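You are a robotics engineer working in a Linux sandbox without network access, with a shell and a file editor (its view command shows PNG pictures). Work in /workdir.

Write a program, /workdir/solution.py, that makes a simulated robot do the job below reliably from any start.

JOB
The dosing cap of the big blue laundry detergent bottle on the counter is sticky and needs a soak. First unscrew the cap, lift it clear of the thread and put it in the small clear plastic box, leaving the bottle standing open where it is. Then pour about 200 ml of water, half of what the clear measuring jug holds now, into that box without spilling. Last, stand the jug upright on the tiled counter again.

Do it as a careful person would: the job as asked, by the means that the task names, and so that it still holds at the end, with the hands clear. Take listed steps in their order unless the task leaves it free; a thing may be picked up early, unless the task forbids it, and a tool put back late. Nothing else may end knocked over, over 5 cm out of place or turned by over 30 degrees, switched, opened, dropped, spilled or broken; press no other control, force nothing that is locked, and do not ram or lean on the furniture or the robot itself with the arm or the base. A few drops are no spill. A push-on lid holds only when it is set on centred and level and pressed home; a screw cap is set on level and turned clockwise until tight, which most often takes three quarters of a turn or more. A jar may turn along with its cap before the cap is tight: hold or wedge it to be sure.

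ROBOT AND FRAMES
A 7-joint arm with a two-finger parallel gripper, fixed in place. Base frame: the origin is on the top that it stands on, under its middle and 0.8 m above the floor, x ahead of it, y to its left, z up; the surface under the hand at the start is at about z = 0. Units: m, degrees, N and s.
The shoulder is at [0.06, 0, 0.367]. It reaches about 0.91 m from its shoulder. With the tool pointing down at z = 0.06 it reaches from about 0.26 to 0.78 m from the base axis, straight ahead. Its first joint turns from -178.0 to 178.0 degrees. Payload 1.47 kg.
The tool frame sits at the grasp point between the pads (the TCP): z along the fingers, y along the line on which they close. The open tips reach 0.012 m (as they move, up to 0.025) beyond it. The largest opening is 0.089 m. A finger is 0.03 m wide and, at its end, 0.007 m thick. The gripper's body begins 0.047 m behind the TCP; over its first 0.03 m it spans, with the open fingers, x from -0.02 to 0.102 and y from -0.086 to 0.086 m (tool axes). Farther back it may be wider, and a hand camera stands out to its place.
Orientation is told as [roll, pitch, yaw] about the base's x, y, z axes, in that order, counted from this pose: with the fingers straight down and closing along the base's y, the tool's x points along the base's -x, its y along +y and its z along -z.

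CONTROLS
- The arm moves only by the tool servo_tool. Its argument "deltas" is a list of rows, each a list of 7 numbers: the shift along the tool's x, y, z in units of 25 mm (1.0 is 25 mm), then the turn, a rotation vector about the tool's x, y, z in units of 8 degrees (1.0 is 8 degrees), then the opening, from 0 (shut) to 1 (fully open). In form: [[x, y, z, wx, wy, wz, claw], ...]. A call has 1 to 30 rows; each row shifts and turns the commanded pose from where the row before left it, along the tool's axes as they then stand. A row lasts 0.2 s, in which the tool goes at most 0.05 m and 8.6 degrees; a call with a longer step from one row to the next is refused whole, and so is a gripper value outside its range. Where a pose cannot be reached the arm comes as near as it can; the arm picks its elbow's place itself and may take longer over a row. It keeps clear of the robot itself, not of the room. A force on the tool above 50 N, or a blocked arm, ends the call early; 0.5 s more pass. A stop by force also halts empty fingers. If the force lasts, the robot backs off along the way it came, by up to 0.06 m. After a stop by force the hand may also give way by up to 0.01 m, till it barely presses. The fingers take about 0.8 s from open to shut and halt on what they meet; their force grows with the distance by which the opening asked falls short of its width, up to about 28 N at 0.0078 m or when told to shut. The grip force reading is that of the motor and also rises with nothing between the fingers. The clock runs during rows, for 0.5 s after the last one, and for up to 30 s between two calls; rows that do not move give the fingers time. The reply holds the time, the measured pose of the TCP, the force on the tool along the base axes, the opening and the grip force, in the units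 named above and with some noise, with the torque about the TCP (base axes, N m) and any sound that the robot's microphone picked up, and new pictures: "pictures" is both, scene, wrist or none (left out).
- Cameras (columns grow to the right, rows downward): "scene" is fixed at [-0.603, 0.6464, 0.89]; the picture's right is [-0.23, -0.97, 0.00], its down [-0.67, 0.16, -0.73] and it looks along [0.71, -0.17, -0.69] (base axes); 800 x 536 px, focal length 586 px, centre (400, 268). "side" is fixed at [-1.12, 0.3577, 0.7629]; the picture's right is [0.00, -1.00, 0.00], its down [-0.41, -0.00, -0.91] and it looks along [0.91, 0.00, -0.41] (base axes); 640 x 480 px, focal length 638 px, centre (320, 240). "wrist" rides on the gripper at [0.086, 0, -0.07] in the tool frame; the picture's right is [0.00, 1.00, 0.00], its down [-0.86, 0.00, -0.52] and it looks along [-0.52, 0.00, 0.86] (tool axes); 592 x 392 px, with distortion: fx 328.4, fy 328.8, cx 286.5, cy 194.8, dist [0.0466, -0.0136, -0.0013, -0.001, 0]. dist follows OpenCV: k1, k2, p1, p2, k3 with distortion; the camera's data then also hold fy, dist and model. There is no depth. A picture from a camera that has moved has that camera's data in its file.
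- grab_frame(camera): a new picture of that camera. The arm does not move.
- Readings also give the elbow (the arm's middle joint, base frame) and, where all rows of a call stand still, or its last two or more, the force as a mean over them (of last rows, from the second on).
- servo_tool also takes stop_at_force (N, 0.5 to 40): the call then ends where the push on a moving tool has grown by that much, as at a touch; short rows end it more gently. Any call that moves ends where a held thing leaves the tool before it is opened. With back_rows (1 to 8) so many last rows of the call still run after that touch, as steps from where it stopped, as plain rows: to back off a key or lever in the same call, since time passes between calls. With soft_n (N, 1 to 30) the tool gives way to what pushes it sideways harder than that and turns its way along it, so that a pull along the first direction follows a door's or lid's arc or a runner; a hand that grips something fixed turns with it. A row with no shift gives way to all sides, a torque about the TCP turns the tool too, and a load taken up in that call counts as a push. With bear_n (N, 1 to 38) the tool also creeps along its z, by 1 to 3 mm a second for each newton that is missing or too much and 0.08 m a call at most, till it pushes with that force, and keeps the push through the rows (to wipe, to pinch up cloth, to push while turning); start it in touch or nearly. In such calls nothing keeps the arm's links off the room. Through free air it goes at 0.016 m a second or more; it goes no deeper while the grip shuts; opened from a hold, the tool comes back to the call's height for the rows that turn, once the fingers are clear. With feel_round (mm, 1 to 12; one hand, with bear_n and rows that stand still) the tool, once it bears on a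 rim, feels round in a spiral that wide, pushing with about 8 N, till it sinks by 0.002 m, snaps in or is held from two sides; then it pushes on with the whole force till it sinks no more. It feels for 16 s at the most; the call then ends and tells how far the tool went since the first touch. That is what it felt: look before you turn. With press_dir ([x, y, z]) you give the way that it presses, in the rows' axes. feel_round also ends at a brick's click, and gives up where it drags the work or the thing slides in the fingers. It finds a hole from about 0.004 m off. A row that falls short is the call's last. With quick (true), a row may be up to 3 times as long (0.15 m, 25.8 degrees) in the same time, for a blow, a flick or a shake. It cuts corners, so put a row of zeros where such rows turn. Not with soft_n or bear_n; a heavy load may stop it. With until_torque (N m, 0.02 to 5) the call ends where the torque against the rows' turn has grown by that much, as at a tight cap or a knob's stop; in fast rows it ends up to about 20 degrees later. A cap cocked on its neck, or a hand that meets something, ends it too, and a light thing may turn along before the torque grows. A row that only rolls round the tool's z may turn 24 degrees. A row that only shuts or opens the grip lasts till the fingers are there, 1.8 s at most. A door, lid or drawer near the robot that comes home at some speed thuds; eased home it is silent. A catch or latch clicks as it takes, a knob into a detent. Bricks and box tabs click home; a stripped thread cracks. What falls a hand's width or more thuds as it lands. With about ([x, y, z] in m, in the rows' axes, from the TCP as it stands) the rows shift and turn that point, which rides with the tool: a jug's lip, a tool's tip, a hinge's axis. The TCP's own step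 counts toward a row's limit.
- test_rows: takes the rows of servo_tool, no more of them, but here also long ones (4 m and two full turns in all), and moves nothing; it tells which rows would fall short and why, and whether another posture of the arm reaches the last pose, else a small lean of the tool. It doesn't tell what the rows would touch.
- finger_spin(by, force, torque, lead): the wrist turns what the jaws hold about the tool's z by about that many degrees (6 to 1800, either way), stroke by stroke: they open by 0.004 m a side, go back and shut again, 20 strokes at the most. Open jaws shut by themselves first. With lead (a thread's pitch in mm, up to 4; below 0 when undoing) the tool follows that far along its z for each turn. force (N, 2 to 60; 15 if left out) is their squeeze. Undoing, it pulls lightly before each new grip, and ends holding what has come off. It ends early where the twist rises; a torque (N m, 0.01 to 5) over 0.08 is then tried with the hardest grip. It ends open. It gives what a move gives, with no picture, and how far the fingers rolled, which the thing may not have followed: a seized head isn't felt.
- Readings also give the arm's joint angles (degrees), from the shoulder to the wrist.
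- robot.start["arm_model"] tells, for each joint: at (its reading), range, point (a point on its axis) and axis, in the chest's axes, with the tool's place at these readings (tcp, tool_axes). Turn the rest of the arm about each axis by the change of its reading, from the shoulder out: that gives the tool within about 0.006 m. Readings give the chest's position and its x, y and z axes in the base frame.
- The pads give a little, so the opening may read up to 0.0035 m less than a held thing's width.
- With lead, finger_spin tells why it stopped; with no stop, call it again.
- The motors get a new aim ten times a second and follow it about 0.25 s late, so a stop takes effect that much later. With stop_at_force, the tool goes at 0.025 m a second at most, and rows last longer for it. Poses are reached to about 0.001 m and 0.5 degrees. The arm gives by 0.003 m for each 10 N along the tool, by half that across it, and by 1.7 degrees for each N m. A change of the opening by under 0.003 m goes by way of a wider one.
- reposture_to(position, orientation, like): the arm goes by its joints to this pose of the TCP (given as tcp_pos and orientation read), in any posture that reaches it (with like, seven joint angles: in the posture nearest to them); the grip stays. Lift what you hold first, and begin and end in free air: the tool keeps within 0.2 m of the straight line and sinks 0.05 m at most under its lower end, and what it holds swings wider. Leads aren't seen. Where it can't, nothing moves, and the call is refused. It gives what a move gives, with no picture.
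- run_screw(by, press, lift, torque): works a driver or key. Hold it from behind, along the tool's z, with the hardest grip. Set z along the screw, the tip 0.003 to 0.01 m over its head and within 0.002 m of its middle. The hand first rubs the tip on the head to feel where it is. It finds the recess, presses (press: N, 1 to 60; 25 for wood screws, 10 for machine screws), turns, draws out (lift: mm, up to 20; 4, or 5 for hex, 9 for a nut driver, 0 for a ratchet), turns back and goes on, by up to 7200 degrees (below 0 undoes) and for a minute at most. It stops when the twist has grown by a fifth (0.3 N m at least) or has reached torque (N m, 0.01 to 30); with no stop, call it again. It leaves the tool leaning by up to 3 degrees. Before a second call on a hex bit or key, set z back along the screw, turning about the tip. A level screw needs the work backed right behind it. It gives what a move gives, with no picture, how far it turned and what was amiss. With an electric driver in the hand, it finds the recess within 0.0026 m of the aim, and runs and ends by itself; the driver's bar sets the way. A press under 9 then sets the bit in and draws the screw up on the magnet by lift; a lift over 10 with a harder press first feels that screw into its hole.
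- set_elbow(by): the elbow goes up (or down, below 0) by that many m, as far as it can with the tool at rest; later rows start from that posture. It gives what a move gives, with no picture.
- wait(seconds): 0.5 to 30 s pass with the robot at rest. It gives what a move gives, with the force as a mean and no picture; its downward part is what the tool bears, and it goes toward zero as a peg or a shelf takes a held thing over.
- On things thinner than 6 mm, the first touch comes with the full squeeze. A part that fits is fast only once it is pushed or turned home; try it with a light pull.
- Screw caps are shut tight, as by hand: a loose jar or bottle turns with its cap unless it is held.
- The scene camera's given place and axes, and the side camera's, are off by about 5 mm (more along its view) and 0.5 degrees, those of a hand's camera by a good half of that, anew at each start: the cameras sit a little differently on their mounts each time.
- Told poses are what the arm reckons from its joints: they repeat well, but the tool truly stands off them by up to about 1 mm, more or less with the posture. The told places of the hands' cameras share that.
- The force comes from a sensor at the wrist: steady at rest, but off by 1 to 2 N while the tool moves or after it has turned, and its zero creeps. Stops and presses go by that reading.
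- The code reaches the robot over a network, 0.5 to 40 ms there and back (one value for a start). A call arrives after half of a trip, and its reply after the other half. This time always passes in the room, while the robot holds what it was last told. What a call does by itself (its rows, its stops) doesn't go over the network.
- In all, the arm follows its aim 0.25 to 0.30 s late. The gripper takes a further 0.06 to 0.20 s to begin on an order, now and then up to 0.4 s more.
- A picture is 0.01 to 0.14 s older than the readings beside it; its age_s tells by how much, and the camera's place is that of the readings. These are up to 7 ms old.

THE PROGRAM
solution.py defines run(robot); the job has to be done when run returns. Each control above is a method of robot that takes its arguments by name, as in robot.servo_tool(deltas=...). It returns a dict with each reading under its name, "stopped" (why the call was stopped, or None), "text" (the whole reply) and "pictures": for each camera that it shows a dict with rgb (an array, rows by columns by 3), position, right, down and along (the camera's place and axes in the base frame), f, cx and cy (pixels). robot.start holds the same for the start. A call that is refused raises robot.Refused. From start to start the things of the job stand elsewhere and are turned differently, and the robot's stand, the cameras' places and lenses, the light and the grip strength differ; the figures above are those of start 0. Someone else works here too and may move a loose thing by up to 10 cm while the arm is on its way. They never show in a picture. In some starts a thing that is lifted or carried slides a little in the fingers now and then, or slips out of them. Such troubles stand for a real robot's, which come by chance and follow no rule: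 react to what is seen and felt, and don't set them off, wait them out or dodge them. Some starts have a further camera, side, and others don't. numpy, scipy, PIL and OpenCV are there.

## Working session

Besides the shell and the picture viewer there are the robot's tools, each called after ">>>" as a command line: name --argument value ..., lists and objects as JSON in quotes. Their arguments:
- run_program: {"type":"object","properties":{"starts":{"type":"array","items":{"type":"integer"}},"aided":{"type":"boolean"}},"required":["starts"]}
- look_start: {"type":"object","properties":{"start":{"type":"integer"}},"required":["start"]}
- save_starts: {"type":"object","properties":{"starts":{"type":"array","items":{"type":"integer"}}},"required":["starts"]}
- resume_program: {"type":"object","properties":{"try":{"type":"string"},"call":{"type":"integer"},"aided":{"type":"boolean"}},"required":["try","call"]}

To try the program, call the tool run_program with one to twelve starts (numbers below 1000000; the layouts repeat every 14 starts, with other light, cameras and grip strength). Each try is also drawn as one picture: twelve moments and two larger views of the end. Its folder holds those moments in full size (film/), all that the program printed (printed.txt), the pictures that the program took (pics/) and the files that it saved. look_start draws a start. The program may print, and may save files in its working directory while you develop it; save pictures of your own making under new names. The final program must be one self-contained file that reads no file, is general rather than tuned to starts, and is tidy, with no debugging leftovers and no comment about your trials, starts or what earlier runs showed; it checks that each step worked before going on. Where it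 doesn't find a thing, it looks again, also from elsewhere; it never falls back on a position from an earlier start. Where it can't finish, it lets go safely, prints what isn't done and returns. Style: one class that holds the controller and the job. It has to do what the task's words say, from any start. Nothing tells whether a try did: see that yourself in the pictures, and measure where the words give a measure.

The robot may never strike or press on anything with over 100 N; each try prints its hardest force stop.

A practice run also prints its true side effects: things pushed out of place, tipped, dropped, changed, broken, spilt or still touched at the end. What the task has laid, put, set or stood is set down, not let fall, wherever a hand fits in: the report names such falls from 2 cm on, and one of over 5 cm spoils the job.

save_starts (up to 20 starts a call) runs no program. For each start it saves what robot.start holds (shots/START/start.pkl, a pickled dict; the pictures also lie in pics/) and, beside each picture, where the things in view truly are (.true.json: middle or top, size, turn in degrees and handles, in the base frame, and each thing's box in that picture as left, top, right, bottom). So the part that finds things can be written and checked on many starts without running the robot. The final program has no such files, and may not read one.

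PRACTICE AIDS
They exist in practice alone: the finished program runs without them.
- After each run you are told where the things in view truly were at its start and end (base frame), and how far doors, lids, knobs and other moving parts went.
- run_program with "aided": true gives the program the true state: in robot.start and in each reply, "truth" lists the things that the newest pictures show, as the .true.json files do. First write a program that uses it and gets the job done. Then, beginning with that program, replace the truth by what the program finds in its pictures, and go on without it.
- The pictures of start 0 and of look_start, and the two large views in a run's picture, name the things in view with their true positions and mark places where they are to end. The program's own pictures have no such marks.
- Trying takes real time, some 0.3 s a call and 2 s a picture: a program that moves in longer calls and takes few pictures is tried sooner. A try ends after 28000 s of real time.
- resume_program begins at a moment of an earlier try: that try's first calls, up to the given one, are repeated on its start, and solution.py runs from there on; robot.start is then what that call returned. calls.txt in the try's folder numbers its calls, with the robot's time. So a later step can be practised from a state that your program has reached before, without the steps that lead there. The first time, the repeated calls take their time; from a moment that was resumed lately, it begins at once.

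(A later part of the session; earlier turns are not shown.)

```bash
cd /workdir && ls && ls src dev runs && cat src/a_head.py
```

```text
dev
pics
runs
shots
solution.py
src
start0
dev:
base.py
e1.py
e2.py
e3.py
e4.py
e5.py
e6.py
mont.py
plan_test.py
summ.py
vis.py
vol.py

runs:
002_start4
003_start4
004_start4
005_start8
006_start9
007_start9
008_start9
009_start2
009_start9
010_start0
010_start10
010_start13
010_start16
010_start5
010_start6
011_start0
012_start0
012_start1
012_start11
012_start12
012_start13
012_start2
012_start3
012_start4
012_start5
012_start6
012_start7
012_start8

src:
a_head.py
c_class.py
e_job.py
z_aided.py
"""Unscrew the detergent cap, put it in the clear box and pour half of the jug's water over it."""

import itertools

import cv2
import numpy as np
from scipy import ndimage, optimize
from scipy.spatial.transform import Rotation

# Lengths are in m and angles in degrees. A pose is a 4 x 4 matrix in the base frame; the place
# of a thing that stands on the counter is (x, y, yaw).
DOWN = np.diag([-1.0, 1.0, -1.0, 1.0])
FULL_OPENING = 0.089
TRAVEL_HEIGHT = 0.40

CAP_RADIUS = 0.029
CAP_HEIGHT = 0.040
CAP_TOP = 0.287
CAP_GRIP_DEPTH = 0.012
THREAD_PITCH = 0.006

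BOX_HALF = (0.055, 0.082)
BOX_RIM = 0.056
BOX_FLOOR = 0.006

# The jug's frame sits under its axis, with x towards the handle and the spout on the other side.
JUG_HEIGHT = 0.145
JUG_FOOT_RADIUS = 0.050
JUG_RIM_RADIUS = 0.060
JUG_WALL = 0.0022
JUG_FLOOR = 0.003
JUG_LIP = np.array([-0.073, 0.0, JUG_HEIGHT])
PINCH_HEIGHT = 0.123
PINCH_OPENING = 0.034
WATER_ML = 400.0
POUR_ML = 200.0

# An upright block is (x, y, yaw, half length, half width, corner radius, top).
STAND_BLOCKS = [
    (0.005, 0.047, 0.0, 0.137, 0.175, 0.0, 0.102),
    (0.06, 0.0, 0.0, 0.064, 0.064, 0.064, 0.45),
    (-0.095, 0.175, 0.0, 0.035, 0.035, 0.035, 1.0),
]
# Balls (x, y, z, radius) that cover the wrist, the gripper's body and its camera, in tool axes.
HAND_BALLS = np.array([
    (0, 0, -0.25, 0.055), (0, 0, -0.19, 0.048), (0, 0, -0.14, 0.048),
    (0, 0.028, -0.085, 0.04), (0, -0.028, -0.085, 0.04), (-0.04, 0, -0.095, 0.025),
    (0.086, 0, -0.072, 0.027), (0.055, 0, -0.115, 0.02),
])


def shift(x=0.0, y=0.0, z=0.0):
    pose = np.eye(4)
    pose[:3, 3] = x, y, z
    return pose


def turn(axis, degrees):
    i, j = {"x": (1, 2), "y": (2, 0), "z": (0, 1)}[axis]
    pose = np.eye(4)
    pose[i, i] = pose[j, j] = np.cos(np.radians(degrees))
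    pose[j, i] = np.sin(np.radians(degrees))
    pose[i, j] = -pose[j, i]
    return pose


def standing(place, z=0.0):
    return shift(place[0], place[1], z) @ turn("z", place[2])


def transform(pose, points):
    return np.asarray(points) @ pose[:3, :3].T + pose[:3, 3]


def wrap(degrees):
    return (degrees + 180.0) % 360.0 - 180.0


def bearing(vector):
    return np.degrees(np.arctan2(vector[..., 1], vector[..., 0]))


def gap(a, b):
    """Distance and angle between two poses."""
    angle = Rotation.from_matrix(a[:3, :3].T @ b[:3, :3]).magnitude()
    return np.linalg.norm(a[:3, 3] - b[:3, 3]), np.degrees(angle)


def blend(a, b, share):
    """The pose that lies a share of the straight way from a to b."""
    twist = Rotation.from_matrix(a[:3, :3].T @ b[:3, :3]).as_rotvec()
    pose = a + share * (b - a)
    pose[:3, :3] = a[:3, :3] @ Rotation.from_rotvec(share * twist).as_matrix()
    return pose


def resample(poses, step, spin, ease=False):
    """Poses along a path, without its first one, at most step and spin apart."""
    lengths = [max(d / step, a / spin, 1e-6) for d, a in map(gap, poses[:-1], poses[1:])]
    marks = np.r_[0.0, np.cumsum(lengths)]
    count = int(np.ceil(marks[-1])) + (2 if ease else 0)
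    speed = np.ones(count)
    if ease:
        speed = np.minimum(np.minimum(np.arange(1, count + 1), np.arange(count, 0, -1)), 3)
    path = []
    for mark in np.cumsum(speed) / speed.sum() * marks[-1]:
        k = min(np.searchsorted(marks, mark) - 1, len(lengths) - 1)
        path.append(blend(poses[k], poses[k + 1], (mark - marks[k]) / lengths[k]))
    return path


def block_distance(points, block):
    x, y, yaw, half_x, half_y, corner, top = block
    local = transform(np.linalg.inv(standing((x, y, yaw))), points)
    out = np.abs(local[..., :2]) - (half_x - corner, half_y - corner)
    side = np.linalg.norm(np.maximum(out, 0), axis=-1) + np.minimum(out.max(-1), 0) - corner
    over = local[..., 2] - top
    return np.where((side > 0) & (over > 0), np.hypot(side, over), np.maximum(side, over))


def hull_distance(points, corners):
    """How far points lie outside the convex hull of some corners, seen from above."""
    hull = cv2.convexHull(np.float32(corners))[:, 0].astype(float)
    distance, inside = np.inf, len(hull) > 2
    for a, b in zip(hull, np.roll(hull, -1, 0)):
        edge, offset = b - a, points[..., :2] - a
        along = np.clip(offset @ edge / max(edge @ edge, 1e-9), 0, 1)
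        distance = np.minimum(distance, np.linalg.norm(offset - along[..., None] * edge, axis=-1))
        inside = inside & (edge[0] * offset[..., 1] - edge[1] * offset[..., 0] >= 0)
    return np.where(inside, 0.0, distance)


def jug_radius(z):
    return JUG_FOOT_RADIUS + (JUG_RIM_RADIUS - JUG_FOOT_RADIUS) * z / JUG_HEIGHT


def jug_balls():
    """Small balls over the jug's wall, spout and handle."""
    wall = [(jug_radius(z) * np.cos(a), jug_radius(z) * np.sin(a), z, 0.002)
            for z in np.linspace(0, JUG_HEIGHT, 3) for a in np.radians(range(0, 360, 30))]
    front = [(-jug_radius(z), 0, z, 0.002) for z in (0.025, 0.05, 0.095, 0.12)]
    handle = [(0.094, 0, z, 0.012) for z in (0.035, 0.08, 0.13)]
    return np.array(wall + front + handle + [(*JUG_LIP, 0.002)])


def water_kept(tilt):
    """The ml that stay in the jug when it is tilted towards its spout."""
    z = np.linspace(JUG_FLOOR, JUG_HEIGHT, 300)
    radius = jug_radius(z) - JUG_WALL
    shore = -JUG_LIP[0] - JUG_WALL - (JUG_HEIGHT - z) / np.tan(np.radians(tilt))
    c = np.clip(shore / radius, -1, 1)
    return 1e6 * np.mean(radius ** 2 * (np.arccos(c) - c * np.sqrt(1 - c * c))) * (z[-1] - z[0])


def tilt_keeping(ml):
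    return optimize.brentq(lambda tilt: water_kept(tilt) - ml, 20, 85)


def water_level(ml):
    """The height of the water's surface in the upright jug."""
    z = np.linspace(JUG_FLOOR, JUG_HEIGHT, 300)
    volume = np.cumsum(np.pi * (jug_radius(z) - JUG_WALL) ** 2) * (z[1] - z[0]) * 1e6
    return np.interp(ml, volume - volume[0], z)
```

```bash
cd /workdir && cat src/c_class.py
```

```text
class CapSoaker:
    """The arm's controller and the job."""

    def __init__(self, robot):
        self.robot = robot
        self.reading = robot.start
        self.aim = self.tool
        self.claw = float(np.clip(robot.start["opening"] / FULL_OPENING, 0, 1))
        model, chest = robot.start["arm_model"], np.array(robot.start["chest position"])
        self.model_joints = np.array(model["at"])
        self.model_points = np.array(model["point"]) + chest
        self.model_axes = np.array(model["axis"]) / np.linalg.norm(model["axis"], axis=1)[:, None]
        self.model_tool = shift(*(model["tcp"] + chest))
        self.model_tool[:3, :3] = Rotation.from_matrix(np.array(model["tool_axes"]).T).as_matrix()
        self.limits = np.array(model["range"])
        self.shoulder = self.model_points[1]
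        self.places = {}
        self.held = None
        self.undone = ["unscrew the cap", "put the cap in the box", "pour the water",
                       "stand the jug on the counter"]

    # ---- Readings and moves ----

    @property
    def tool(self):
        pose = shift(*self.reading["tcp_pos"])
        angles = self.reading["orientation"]
        pose[:3, :3] = Rotation.from_euler("xyz", angles, degrees=True).as_matrix()
        return pose @ DOWN

    @property
    def joints(self):
        return np.array(self.reading["joint angles"])

    def rows(self, start, poses):
        rows = []
        for before, after in zip([start, *poses], poses):
            step = np.linalg.inv(before) @ after
            twist = Rotation.from_matrix(step[:3, :3]).as_rotvec(degrees=True)
            rows.append([*map(float, step[:3, 3] / 0.025), *map(float, twist / 8), self.claw])
        return rows

    def follow(self, poses, step=0.04, spin=8.0, **options):
        """Send the tool through some poses; tells whether it got to the last one."""
        path = resample([self.aim, *poses], step, spin, ease=not options)
        for first in range(0, len(path), 30):
            part = path[first:first + 30]
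            self.reading = self.robot.servo_tool(deltas=self.rows(self.aim, part), **options)
            distance, angle = gap(self.tool, part[-1])
            self.aim = part[-1] if distance < 0.002 and angle < 1.2 else self.tool
            if self.reading["stopped"] or distance > 0.012 or angle > 5:
                self.aim = self.tool
                return False
        return True

    def move(self, poses, step=0.04, spin=8.0):
        if not self.follow(poses, step, spin):
            raise RuntimeError(f"a move ended early ({self.reading['stopped'] or 'out of reach'})")

    def grip(self, width):
        self.claw = float(np.clip(width / FULL_OPENING, 0, 1))
        self.reading = self.robot.servo_tool(deltas=[[0, 0, 0, 0, 0, 0, self.claw]])
        return self.reading["opening"]

    def load(self, seconds=1.0):
        """The downward force on the resting tool."""
        self.reading = self.robot.wait(seconds=seconds)
        return -self.reading.get("mean force", self.reading["wrist_force"])[2]

    def reposture(self, joints):
        """Go by the joints to another posture, in free air."""
        count = int(np.abs(joints - self.joints)[:4].max() // 50) + 1
        postures = np.linspace(self.joints, joints, 8 * count + 1)[1:]
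        for leg in postures.reshape(count, 8, 7):
            poses = self.forward(leg)[0]
            angles = Rotation.from_matrix((poses[-1] @ DOWN)[:3, :3]).as_euler("xyz", degrees=True)
            try:
                self.reading = self.robot.reposture_to(
                    position=poses[-1, :3, 3].tolist(), orientation=angles.tolist(),
                    like=leg[-1].tolist())
            except self.robot.Refused:
                self.log("REFUSED", *leg[-1].round())
                self.move(list(poses))
                continue
            self.aim = self.tool
            if self.reading["stopped"]:
                raise RuntimeError(f"a move ended early ({self.reading['stopped']})")

    def overhead(self, pose):
        """A pose at travel height above this one, drawn towards the arm if out of its reach."""
        high = shift(z=max(TRAVEL_HEIGHT - pose[2, 3], 0)) @ pose
        inward = self.shoulder[:2] - pose[:2, 3]
        options = np.array([shift(*(inward * d / np.linalg.norm(inward))) @ high
                            for d in np.arange(0, 0.2, 0.015)])
        joints, solved = self.inverse(options)
        best = np.argmax(solved & (self.strain(joints) < 1))
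        return options[best], joints[best]

    def rise(self):
        if self.tool[2, 3] < TRAVEL_HEIGHT - 0.01:
            self.move([self.overhead(self.tool)[0]])

    def travel(self, pose):
        """Bring the empty hand to a pose: straight if that way is free, else from above."""
        way = np.array(resample([self.tool, pose], 0.03, 8))
        joints, solved = self.sweep(way[None], self.joints[None])
        same_posture = np.abs(joints[0, -1] - self.inverse(pose[None])[0][0]).max() < 20
        free = self.clearance(self.arm_balls(joints[0]), self.blocks()).min() > 0.015
        if not (solved.all() and same_posture and free and abs(self.joints[2]) < 25
                and self.strain(joints[0]).max() < 1 and gap(self.tool, pose)[0] < 0.25):
            self.rise()
            self.reposture(self.overhead(pose)[1])
        self.move([pose])

    # ---- The arm's kinematics and its room to move ----

    def forward(self, joints):
        """Tool poses, joint points and joint axes for rows of joint angles."""
        angles = np.radians(joints - self.model_joints)[:, :, None, None]
        rotation, offset = np.tile(np.eye(3), (len(joints), 1, 1)), 0.0
        points, axes = [], []
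        for k, (point, axis) in enumerate(zip(self.model_points, self.model_axes)):
            points.append(rotation @ point + offset)
            axes.append(rotation @ axis)
            skew = np.cross(np.eye(3), axis)
            rotation = rotation @ (np.eye(3) + np.sin(angles[:, k]) * skew
                                   + (1 - np.cos(angles[:, k])) * (skew @ skew))
            offset = points[-1] - rotation @ point
        moved = np.tile(np.eye(4), (len(joints), 1, 1))
        moved[:, :3, :3], moved[:, :3, 3] = rotation, offset
        return moved @ self.model_tool, np.stack(points, 1), np.stack(axes, 1)

    def inverse(self, poses, seeds=None):
        """Elbow-up joint angles for tool poses, and which of them reach their pose."""
        rounds = 8
        if seeds is None:
            rounds = 30
            seeds = np.tile([0.0, 0.0, 0.0, 105.0, 0.0, 75.0, 0.0], (len(poses), 1))
            seeds[:, 0] = bearing(poses[:, :3, 3] - 0.25 * poses[:, :3, 2] - self.shoulder)
            seeds[:, 6] = wrap(seeds[:, 0] - 90 - bearing(poses[:, :3, 1]))
        joints = seeds.astype(float)
        joints[:, 2] = 0.0
        free = [0, 1, 3, 4, 5, 6]
        todo = np.arange(len(poses))
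        for _ in range(rounds):
            tool, points, axes = self.forward(joints[todo])
            twist = Rotation.from_matrix(poses[todo, :3, :3] @ tool[:, :3, :3].transpose(0, 2, 1))
            error = np.hstack([poses[todo, :3, 3] - tool[:, :3, 3], 0.3 * twist.as_rotvec()])
            slope = np.concatenate([np.cross(axes, tool[:, None, :3, 3] - points), 0.3 * axes], 2)
            off = np.linalg.norm(error, axis=1) > 5e-4
            todo, error, slope = todo[off], error[off], slope[off][:, free]
            if not len(todo):
                break
            normal = slope @ slope.transpose(0, 2, 1) + 1e-4 * np.eye(6)
            step = np.degrees(np.linalg.solve(normal, slope @ error[..., None])[..., 0])
            step /= np.maximum(np.abs(step).max(1, keepdims=True) / 20, 1)
            joints[np.ix_(todo, free)] += step
        return joints, ~np.isin(np.arange(len(poses)), todo)

    def sweep(self, paths, seeds=None):
        """Joint angles along equally long paths of tool poses, and where they reach."""
        steps = []
        for k in range(paths.shape[1]):
            steps.append(self.inverse(paths[:, k], seeds))
            seeds = steps[-1][0]
        return np.stack([s[0] for s in steps], 1), np.stack([s[1] for s in steps], 1)

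    def strain(self, joints):
        """0 for an easy posture, rising to 1 near a joint's end or a stretched elbow."""
        low, high = self.limits[:, 0] + 10, self.limits[:, 1] - 10
        low[3], high[3] = 40, self.limits[3, 1] - 3
        return np.maximum(1 - np.minimum(joints - low, high - joints) / 40, 0).max(-1)

    def arm_balls(self, joints, opening=FULL_OPENING, held=None):
        """Centres and radii of balls that cover the forearm, the hand and what it holds."""
        tool, points, axes = self.forward(joints.reshape(-1, 7))
        fingers = [(0, side * (opening / 2 + out), z, radius) for side in (-1, 1)
                   for out, z, radius in ((0.022, -0.045, 0.022), (0.0, 0.005, 0.016))]
        balls = np.vstack([HAND_BALLS, fingers] + ([] if held is None else [held]))
        hand = balls[:, :3] @ tool[:, :3, :3].transpose(0, 2, 1) + tool[:, None, :3, 3]
        forearm = np.stack([points[:, 5] - back * axes[:, 4] + side * axes[:, 5]
                            for back in (0, 0.09, 0.18) for side in (-0.04, 0.04)], 1)
        centres = np.concatenate([hand, forearm], 1)
        return centres.reshape(*joints.shape[:-1], -1, 3), np.r_[balls[:, 3], [0.055] * 6]

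    def blocks(self, *left_out):
        """The stand and the things of the job as upright blocks."""
        shapes = {
            "bottle": [(0, 0.083, 0.046, 0.03, 0.225), (0, 0.032, 0.032, 0.032, CAP_TOP)],
            "box": [(0, *BOX_HALF, 0.02, BOX_RIM + 0.002)],
            "jug": [(0, 0.06, 0.06, 0.06, JUG_HEIGHT), (0.014, 0.087, 0.012, 0.01, JUG_HEIGHT)],
        }
        blocks = list(STAND_BLOCKS)
        for name, place in self.places.items():
            for ahead, *size in [] if name in left_out else shapes[name]:
                blocks.append((*transform(standing(place), (ahead, 0, 0))[:2], place[2], *size))
        return blocks

    @staticmethod
    def clearance(balls, blocks):
        centres, radii = balls
        distances = [centres[..., 2]] + [block_distance(centres, block) for block in blocks]
        return (np.min(distances, 0) - radii).min(-1)

    def straying(self, balls):
        """How far the arm reaches past the work area, where taps, bottles and walls may be."""
        centres, radii = balls
        corners = [self.shoulder[:2]] + [place[:2] for place in self.places.values()]
        leeway = np.interp(centres[..., 2] - radii, (0.2, 0.3, 0.45), (0.19, 0.24, 0.30))
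        return (hull_distance(centres, corners) + radii - leeway).max(-1)

    def posture_cost(self, joints, solved, blocks, margin, opening=FULL_OPENING, held=None):
        """Low for easy postures with room around them; infinite for those that won't do."""
        balls = self.arm_balls(joints, opening, held)
        strain, room, stray = self.strain(joints), self.clearance(balls, blocks), self.straying(balls)
        cost = (2 * strain ** 2 + 2 * np.clip(1 - (room - margin) / 0.02, 0, 1) ** 2
                + 2 * np.maximum(1 + stray / 0.05, 0) ** 2)
        return np.where(solved & (strain < 1) & (room > margin) & (stray < 0.04), cost, np.inf)
```

```bash
cd /workdir && cat src/e_job.py src/z_aided.py; cat dev/vis.py dev/summ.py dev/mont.py
```

```text
    # ---- The cap ----

    def viewpoint(self, target, distance, swing=0):
        """A tool pose from which the hand's camera looks down at a point."""
        outward = bearing(np.asarray(target) - self.shoulder)
        poses, costs = [], []
        for side, lean in itertools.product(range(-120, 121, 20), range(-10, 71, 10)):
            pose = turn("z", outward + 180 + side) @ turn("y", lean) @ DOWN
            eye = (0.086 - 0.39 * distance, 0, -0.07 + 0.92 * distance)
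            poses.append(shift(*(target - transform(pose, eye))) @ pose)
            costs.append(((side - swing) / 90) ** 2 + ((lean - 20) / 25) ** 2)
        joints, solved = self.inverse(np.array(poses))
        costs = costs + self.posture_cost(joints, solved, self.blocks(), 0.03)
        return poses[np.argmin(costs)] if np.isfinite(costs.min()) else None

    def cap_grip(self, lean, swing):
        x, y, _ = self.places["bottle"]
        outward = bearing(np.array([x, y]) - self.shoulder[:2])
        return (standing((x, y, outward + 180 + swing), CAP_TOP - CAP_GRIP_DEPTH)
                @ turn("y", lean) @ DOWN)

    def plan_stroke(self):
        """The hand's lean and the swings round the cap's axis between which it can turn."""
        leans, swings = np.arange(0, 71, 10), np.arange(0, 106, 3)
        paths = np.array([[self.cap_grip(lean, way * swing) for swing in swings]
                          for lean in leans for way in (-1, 1)])
        fine = True
        for lift in (0.0, 0.045):
            joints, solved = self.sweep(shift(z=lift) @ paths)
            fine &= np.isfinite(self.posture_cost(joints, solved, self.blocks("bottle"), 0.015))
        reach = (np.cumprod(fine, 1).sum(1).reshape(-1, 2) - 1) * 3
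        best = np.argmax(np.minimum(reach.sum(1), 80) - 0.3 * leans)
        if reach[best].sum() < 12:
            raise RuntimeError("the cap is out of reach")
        return leans[best], -reach[best, 0], reach[best, 1]

    def twist(self, degrees, spin, **options):
        """Turn the tool about the upright line through its grasp point."""
        up = self.tool[2, :3]
        count = int(np.ceil(abs(degrees) / spin)) or 12
        row = [0, 0, 0, *map(float, up * degrees / count / 8), self.claw]
        self.reading = self.robot.servo_tool(deltas=[row] * count, **options)
        self.aim = self.tool

    def unscrew_cap(self):
        lean, first, last = self.plan_stroke()
        self.grip(FULL_OPENING)
        self.travel(self.cap_grip(lean, 0) @ shift(z=-0.12))
        self.check("bottle")
        lean, first, last = self.plan_stroke()
        self.log("stroke", lean, first, last)
        self.travel(self.cap_grip(lean, first) @ shift(z=-0.065))
        self.check("bottle")
        self.move([self.cap_grip(lean, first) @ shift(z=-d) for d in (0.065, 0.03)], 0.02)
        self.log("near")
        self.follow([self.cap_grip(lean, first)], stop_at_force=6)
        self.log("at")
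        self.check("bottle")
        self.grip(0)
        self.log("gripped")
        down = (-self.tool[2, :3]).tolist()
        self.twist(0, 1, bear_n=22, soft_n=1, press_dir=down)
        self.log("pressed")
        self.twist(6, 1, bear_n=22, soft_n=2, press_dir=down)
        self.log("6")
        self.twist(24, 3, bear_n=22, soft_n=3, press_dir=down)
        self.log("30")
        self.twist(0, 1, bear_n=1, soft_n=3, press_dir=down)
        self.log("eased")
        self.check("bottle")
        turned = 30
        while turned < 900:
            self.grip(0.075)
            self.aim = self.tool
            self.move([self.cap_grip(lean, first + 30 if turned == 30 else last)])
            self.check("bottle")
            self.move([self.cap_grip(lean, a) for a in np.linspace(first + 30 if turned == 30 else last, first, 4)[1:]])
            self.log("back")
            self.grip(0)
            self.move([shift(z=0.004 * (a - first) / 360) @ self.cap_grip(lean, a) for a in np.linspace(first, last, 4)[1:]])
            turned += last - first
            self.log("turned", turned)
            if turned > 300 and self.follow([shift(z=0.012) @ self.aim], stop_at_force=5):
                break
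            self.log("pulled")
        self.held = "cap"
        self.check("bottle")
        self.follow([shift(z=CAP_TOP - CAP_GRIP_DEPTH + 0.055 - self.tool[2, 3]) @ self.tool], stop_at_force=8)
        self.log("lifted")
        self.check("bottle")
        return lean

    def put_cap_in_box(self, lean):
        box = standing(self.places["box"])
        end = np.sign((box[:2, 3] - self.shoulder[:2]) @ box[:2, 1])
        spot = shift(0, 0.02 * end, BOX_FLOOR + CAP_HEIGHT - CAP_GRIP_DEPTH)
        poses = np.array([box @ spot @ turn("z", a + b) @ turn("y", min(lean, 35)) @ DOWN for a in (0, 180) for b in (0, -20, 20)])
        joints, solved = self.inverse(poses)
        cost = self.posture_cost(joints, solved, self.blocks("box"), 0.005, 0.07) + [0, .3, .3] * 2
        self.log("cap cost", cost.round(2))
        pose = poses[np.argmin(cost)]
        self.rise()
        self.reposture(self.overhead(pose)[1])
        self.log("over box")
        self.move([shift(z=0.13) @ pose])
        self.check("box")
        self.move([shift(z=0.065) @ pose])
        self.check("box")
        self.follow([shift(z=-0.01) @ pose], stop_at_force=3)
        self.log("set", pose[2, 3])
        self.check("box")
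        self.grip(0.068)
        self.held = None
        self.move([shift(z=0.1) @ pose], 0.02)

    # ---- The jug ----

    @staticmethod
    def pinch(around, facing, lean):
        """The tool's pose in the jug's frame for a grip on the wall under the rim."""
        taper = np.degrees(np.arctan2(JUG_RIM_RADIUS - JUG_FOOT_RADIUS, JUG_HEIGHT))
        return (turn("z", around) @ shift(jug_radius(PINCH_HEIGHT) - 0.002, 0, PINCH_HEIGHT)
                @ turn("y", taper) @ turn("z", 90 * facing) @ turn("y", lean) @ DOWN)

    def pouring(self, yaw, tilt):
        """The jug's pose with its lip over the free end of the box, as low as its foot allows."""
        x, y = self.pour_spot + 0.012 * turn("z", yaw)[:2, 0]
        height = np.interp(tilt, (0, 15, 30, 45, 54, 62), (0.255, 0.225, 0.18, 0.135, 0.117, 0.105))
        return standing((x, y, yaw), height) @ turn("y", -tilt) @ shift(*-JUG_LIP)

    def jug_routes(self, start, end, swing):
        """Ways for the upright jug between two poses, the lowest and straightest first."""
        across = np.cross((0, 0, 1), end[:3, 3] - start[:3, 3])
        across /= max(np.linalg.norm(across), 1e-6)
        for height, bow in itertools.product((0.11, 0.14, 0.33), (0, 0.08, -0.08, 0.16, -0.16)):
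            lifts = [shift(z=(height - start[2, 3]) * s) @ start for s in np.linspace(0, 1, 5)]
            level = []
            for share in np.linspace(0, 1, 21)[1:]:
                x, y, _ = (start[:3, 3] + share * (end[:3, 3] - start[:3, 3])
                           + bow * np.sin(np.pi * share) * across)
                level.append(standing((x, y, bearing(start[:3, 0]) + share * swing), height))
            drops = [blend(level[-1], end, s) for s in np.linspace(0, 1, 5)[1:]]
            yield 8 * (height - 0.11) + 3 * abs(bow), lifts + level + drops

    def plan_pour(self):
        """Plans (cost, pinch, route, yaw) for gripping, carrying and tilting the jug, best first."""
        jug = standing(self.places["jug"])
        choices = [(side * around, -side * forward, lean)
                   for side in (-1, 1) for around in (50, 70, 90, 105)
                   for forward, lean in ((1, 0), (1, 12), (1, 25), (-1, 0))]
        pinches = np.array([self.pinch(*choice) for choice in choices])
        approach = np.array([[jug @ p @ shift(z=-d) for d in (0.08, 0.04, 0)] for p in pinches])
        joints, solved = self.sweep(approach)
        blocks = self.blocks("jug")
        grip_costs = self.posture_cost(joints, solved, blocks, 0.008, PINCH_OPENING).max(1)
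        grip_costs += [0.5 * ((abs(a) - 85) / 35) ** 2 + 0.5 * (a * f > 0) - 0.01 * l for a, f, l in choices]
        yaws, tilts = np.arange(0, 360, 15), np.arange(0, 67, 6)
        pours = np.array([[self.pouring(yaw, tilt) for tilt in tilts] for yaw in yaws])
        side_costs = np.array([self.clutter(yaw) for yaw in yaws])
        pairs = []
        for k in np.flatnonzero(np.isfinite(grip_costs)):
            held = jug_balls()
            held[:, :3] = transform(np.linalg.inv(pinches[k]), held[:, :3])
            tilted, reached = self.sweep(pours @ pinches[k])
            costs = self.posture_cost(tilted, reached, blocks, 0.012, 0.0, held).max(1)
            costs += side_costs + np.maximum(np.abs(np.diff(tilted, axis=1)).max((1, 2)) / 6 - 1.5, 0)
            for n in np.flatnonzero(np.isfinite(costs)):
                change = tilted[n, 0] - joints[k, -1]
                rough = change[0] - change[6]
                swing = rough + wrap(yaws[n] - self.places["jug"][2] - rough)
                pairs.append((grip_costs[k] + costs[n] + abs(swing) / 200, k, n, swing, held))
        plans = []
        for cost, k, n, swing, held in sorted(pairs, key=lambda pair: pair[0])[:60]:
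            if len(plans) >= 4 and cost > plans[0][0]:
                break
            detours, routes = zip(*self.jug_routes(jug, pours[n, 0], swing))
            carried, reached = self.sweep(np.array(routes) @ pinches[k], joints[[k] * len(routes), -1])
            costs = detours + self.posture_cost(carried, reached, blocks, 0.008, 0.0, held)[:, 1:].max(1)
            if np.isfinite(costs.min()):
                plans.append((cost + costs.min(), pinches[k], routes[np.argmin(costs)], yaws[n], choices[k], swing, np.argmin(costs)))
                plans.sort(key=lambda plan: plan[0])
        return plans

    def pour_water(self):
        box = standing(self.places["box"])
        end = np.sign((box[:2, 3] - self.shoulder[:2]) @ box[:2, 1])
        self.pour_spot = transform(box, (0, -0.033 * end, 0))[:2]
        plans = self.plan_pour()
        self.log("plans", [(round(float(p[0]), 2), int(p[3]), p[4], round(p[5]), int(p[6])) for p in plans[:1]])
        _, pinch, route, yaw = plans[0][:4]
        self.grip(PINCH_OPENING)
        self.travel(route[0] @ pinch @ shift(z=-0.08))
        self.check("jug")
        grip = standing(self.places["jug"]) @ pinch
        way = [grip] + [p @ pinch for p in route[4::2]] + [self.pouring(yaw, t) @ pinch for t in range(6, 67, 6)]
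        self.log(self.robot.test_rows(deltas=self.rows(self.aim, way))['text'])
        self.move([grip @ shift(z=-0.07), grip], 0.015)
        self.check("jug")
        empty = self.load()
        self.grip(0)
        self.log("pinched")
        self.check("jug")
        self.held = "jug"
        self.move([shift(z=0.02) @ grip], 0.005)
        self.log("weight", self.load() - empty)
        self.check("jug")
        self.move([p @ pinch for p in route[1:]], 0.02, 5)
        full = self.load()
        self.log("weight", full - empty)
        self.check("jug")
        self.move([self.pouring(yaw, t) @ pinch for t in range(2, 51, 2)], 0.02, 3)
        before = self.load(2)
        self.log("weight", before - empty)
        self.check("jug")
        for t in (60, 64, 64):
            self.move([self.pouring(yaw, t) @ pinch], 0.02, 0.4)
            self.log(t, "poured", before - self.load(2))
        self.check("jug")
        self.move([self.pouring(yaw, 50) @ pinch], 0.02, 3)
        self.log("poured", before - self.load(2))
        self.move([self.pouring(yaw, t) @ pinch for t in range(48, -1, -2)], 0.02, 3)
        self.log("poured", full - self.load(2))
        self.check("jug")
        self.move([p @ pinch for p in route[:0:-1]] + [shift(z=0.015) @ grip], 0.02, 5)
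        self.follow([shift(z=-0.01) @ grip], stop_at_force=4)
        self.log("down")
        self.grip(PINCH_OPENING)
        self.held = None
        self.move([grip @ shift(z=-0.08)], 0.02)

    def run(self):
        self.survey()
        for name, z, d in (("jug", 0.1, 0.3), ("box", 0.03, 0.33)):
            self.travel(self.viewpoint((*self.places[name][:2], z), d))
            self.check(name)
        lean = self.unscrew_cap()
        self.put_cap_in_box(lean)
        self.grip(FULL_OPENING)
        for name, z, d in (("box", 0.03, 0.33), ("jug", 0.1, 0.3)):
            self.travel(self.viewpoint((*self.places[name][:2], z), d))
            self.check(name)
        self.pour_water()
        self.rise()
        self.grip(FULL_OPENING)
        for name, z, d in (("jug", 0.1, 0.25), ("box", 0.03, 0.33)):
            self.travel(self.viewpoint((*self.places[name][:2], z), d))
            self.check(name)
        self.rise()


def run(robot):
    CapSoaker(robot).run()


import pickle
class Aided(CapSoaker):
    n = 0
    def log(self, *a):
        r = self.reading
        print(*[round(float(x), 3) if isinstance(x, (float, np.floating)) else x for x in a], '|', r['time'], *r['tcp_pos'], 'o', *r['orientation'], 'F', *r['wrist_force'], 'M', *r['moment'], 'op', r['opening'], r['finger_force'], 'q', *[round(x) for x in r['joint angles']], r['stopped'] or '')
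    def true(self, r):
        T = {t['name']: t for t in r['truth']}; out = {}
        for n, k in (('bottle', 'laundry detergent'), ('box', 'clear plastic box'), ('jug', 'measuring jug')):
            if k in T:
                p = np.array([*T[k]['centre'][:2], T[k]['yaw']])
                if n == 'jug': p[:2] -= 0.0135 * turn('z', p[2])[:2, 0]
                out[n] = p
        return out, T
    def survey(self):
        self.places, _ = self.true(self.robot.start)
        self.box0 = self.places['box'].copy()
    def clutter(self, yaw):
        return np.inf if abs(wrap(yaw - self.box0[2] - 90)) < 45 else 0.0
    def check(self, name):
        r = self.robot.grab_frame(camera='wrist')
        P, T = self.true(r)
        self.n += 1
        pickle.dump(dict(pic=r['pictures']['wrist'], T=T, P=P, tool=self.tool, held=self.held, opening=self.reading['opening']), open(f'{self.n:02d}_{name}.pkl', 'wb'))
        if name in P and self.held != name:
            d = P[name] - self.places[name]
            if np.hypot(*d[:2]) > 0.003 or abs(wrap(d[2])) > 2: self.log('MOVED', name, d.round(3))
            self.places[name] = P[name]
        k = {'cap': 'lid', 'jug': 'measuring jug'}.get(self.held)
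        if k in T:
            print('   in hand', self.n, k, (1000 * transform(np.linalg.inv(self.tool), T[k]['centre'])).round(), T[k]['tilt'])
def run(robot):
    a = Aided(robot)
    import sys; sys.stdout = open('log.txt', 'w', buffering=1)
    try: a.run()
    except Exception:
        a.log('FAILED'); print(a.reading['text']); raise
import numpy as np, cv2, pickle, json
from mont import mont
def project(pic,P):
    d=np.asarray(P,float)-pic['position']
    z=d@pic['along']; x=d@pic['right']/z; y=d@pic['down']/z
    if 'dist' in pic:
        k1,k2,p1,p2,k3=pic['dist']; r2=x*x+y*y; g=1+k1*r2+k2*r2*r2+k3*r2**3
        x,y=x*g+2*p1*x*y+p2*(r2+2*x*x), y*g+p1*(r2+2*y*y)+2*p2*x*y
    return np.stack([pic['f']*x+pic['cx'],pic.get('fy',pic['f'])*y+pic['cy']],-1)
def rect(pic,o,u,v,ur,vr,res=0.0003,grid=0.01,off=0.0):
    us=np.arange(ur[0],ur[1],res); vs=np.arange(vr[1],vr[0],-res)
    P=np.array(o)+us[None,:,None]*np.array(u)+vs[:,None,None]*np.array(v)
    m=(project(pic,P)-off).astype(np.float32)
    im=cv2.remap(pic['rgb'][:,:,::-1].copy(),m[...,0],m[...,1],cv2.INTER_CUBIC)
    if grid:
        for a in np.arange(np.ceil(ur[0]/grid),ur[1]/grid):
            for b in np.arange(np.ceil(vr[0]/grid),vr[1]/grid):
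                cv2.circle(im,(int(round((a*grid-ur[0])/res)),int(round((vr[1]-b*grid)/res))),2 if a%5==0 and b%5==0 else 1,(0,0,255) if a and b else (0,255,0),-1)
    return im
def load(f): return pickle.load(open(f,'rb'))
def loadpic(png):
    d=json.load(open(png[:-4]+'.json')); d={k:(np.array(v) if isinstance(v,list) else v) for k,v in d.items()}; d['rgb']=cv2.imread(png)[:,:,::-1].copy(); return d
import sys,re
for d in sys.argv[1:]:
    print('==',d); hand=[];pour=[]
    for l in open(d+'/log.txt'):
        w=l.split()
        if not w: continue
        if w[0] in('gripped','pressed','6','30','eased') and '|' in l:
            m=re.search(r'\| \S+ (\S+ \S+ \S+) o (.*) F (.*) M (.*) op.* q( -?\d+){7}(.*)',l); print('  ',w[0],m[1].split()[2],'F',m[3],'Mz',m[4].split()[2],m[6][:30],end=';')
            if w[0]=='eased': print()
        elif w[0]=='in': hand.append(w[2]+re.sub(r'[\s.]+',' ',l[l.index('['):]))
        elif 'poured' in w[:2]: pour.append(l.split('|')[0].split()[-1])
        elif w[0] in('MOVED','plans'): print('  ',l.split('|')[0],l.split('|')[1].split()[0])
        elif w[0] in('REFUSED','FAILED'): print('  ',l.strip())
    print('  ',*hand); print('   poured',*pour)
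import sys,cv2,numpy as np
def mont(ims,cols,scale=1.0):
    h=max(i.shape[0] for i in ims);w=max(i.shape[1] for i in ims)
    rows=(len(ims)+cols-1)//cols
    out=np.zeros((rows*h,cols*w,3),np.uint8)
    for k,i in enumerate(ims):
        if i.ndim==2:i=cv2.cvtColor(i,cv2.COLOR_GRAY2BGR)
        out[k//cols*h:k//cols*h+i.shape[0],k%cols*w:k%cols*w+i.shape[1]]=i
    return cv2.resize(out,None,fx=scale,fy=scale,interpolation=cv2.INTER_AREA if scale<1 else cv2.INTER_CUBIC)
if __name__=='__main__':
    cv2.imwrite(sys.argv[1],mont([cv2.imread(f) for f in sys.argv[4:]],int(sys.argv[2]),float(sys.argv[3])))
```

```bash
cd /workdir && python dev/mont.py /tmp/m.png 3 0.8 shots/{0,2,5,7,10,13}/pics/*scene.png && ls shots/0 shots/0/pics runs/012_start13 runs/012_start13/film; for i in $(seq 0 19); do ls shots/$i/pics | grep -c side.png; done | tr '\n' ' '; cat shots/0/pics/*scene.true.json | head -60
```

```text
runs/012_start13:
01_jug.pkl
02_box.pkl
03_bottle.pkl
04_bottle.pkl
05_bottle.pkl
06_bottle.pkl
07_bottle.pkl
08_bottle.pkl
09_bottle.pkl
10_bottle.pkl
11_box.pkl
12_box.pkl
13_box.pkl
14_box.pkl
15_jug.pkl
16_jug.pkl
17_jug.pkl
18_jug.pkl
19_jug.pkl
calls.txt
film
film.png
log.txt
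pics
printed.txt
solution.py

runs/012_start13/film:
00_0s.png
01_11s.png
02_16s.png
03_29s.png
04_36s.png
05_51s.png
06_60s.png
07_76s.png
08_84s.png
09_96s.png
10_102s.png
11_112s.png

shots/0:
pics
start.pkl

shots/0/pics:
000_scene.json
000_scene.png
000_scene.true.json
000_side.json
000_side.png
000_side.true.json
000_wrist.json
000_wrist.png
000_wrist.true.json
1 1 1 1 1 1 1 1 1 1 1 1 1 1 1 1 1 1 1 1 {"time_s": 0.0, "things": [{"name": "laundry detergent", "centre": [0.08, 0.755, 0.142], "size": [0.165, 0.092, 0.283], "yaw": 124.0, "tilt": 0, "foot_top_z": [0.0, 0.283], "handles": [[0.043, 0.811, 0.163]], "box": [188, 277, 293, 416]}, {"name": "lid", "centre": [0.08, 0.755, 0.267], "size": [0.058, 0.058, 0.04], "yaw": 124.0, "tilt": 0, "foot_top_z": [0.247, 0.287], "box": [200, 256, 244, 300]}, {"name": "clear plastic box", "centre": [0.297, 0.586, 0.03], "size": [0.109, 0.164, 0.053], "yaw": -78.0, "tilt": 1, "foot_top_z": [0.003, 0.057], "box": [287, 238, 359, 310]}, {"name": "measuring jug", "centre": [0.169, 0.389, 0.073], "size": [0.173, 0.12, 0.145], "yaw": -78.0, "tilt": 0, "foot_top_z": [0.0, 0.145], "handles": [[0.185, 0.31, 0.08]], "box": [391, 242, 474, 334]}, {"name": "tiled counter", "top": [0.24, 0.25, 0.0], "size": [0.76, 0.78], "yaw": -90.0, "box": [0, 156, 800, 536]}, {"name": "bottle cap", "centre": [0.504, 0.376, 0.229], "size": [0.031, 0.031, 0.016], "yaw": -140.0, "tilt": 0, "foot_top_z": [0.221, 0.237], "box": [392, 125, 406, 139]}, {"name": "bottle cap", "centre": [0.592, 0.417, 0.319], "size": [0.031, 0.031, 0.016], "yaw": -125.0, "tilt": 0, "foot_top_z": [0.311, 0.327], "box": [364, 71, 379, 84]}, {"name": "shoe soap bottle", "centre": [0.504, 0.376, 0.117], "size": [0.062, 0.062, 0.233], "yaw": -140.0, "tilt": 0, "foot_top_z": [0.0, 0.233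], "box": [385, 136, 412, 222]}]}
```

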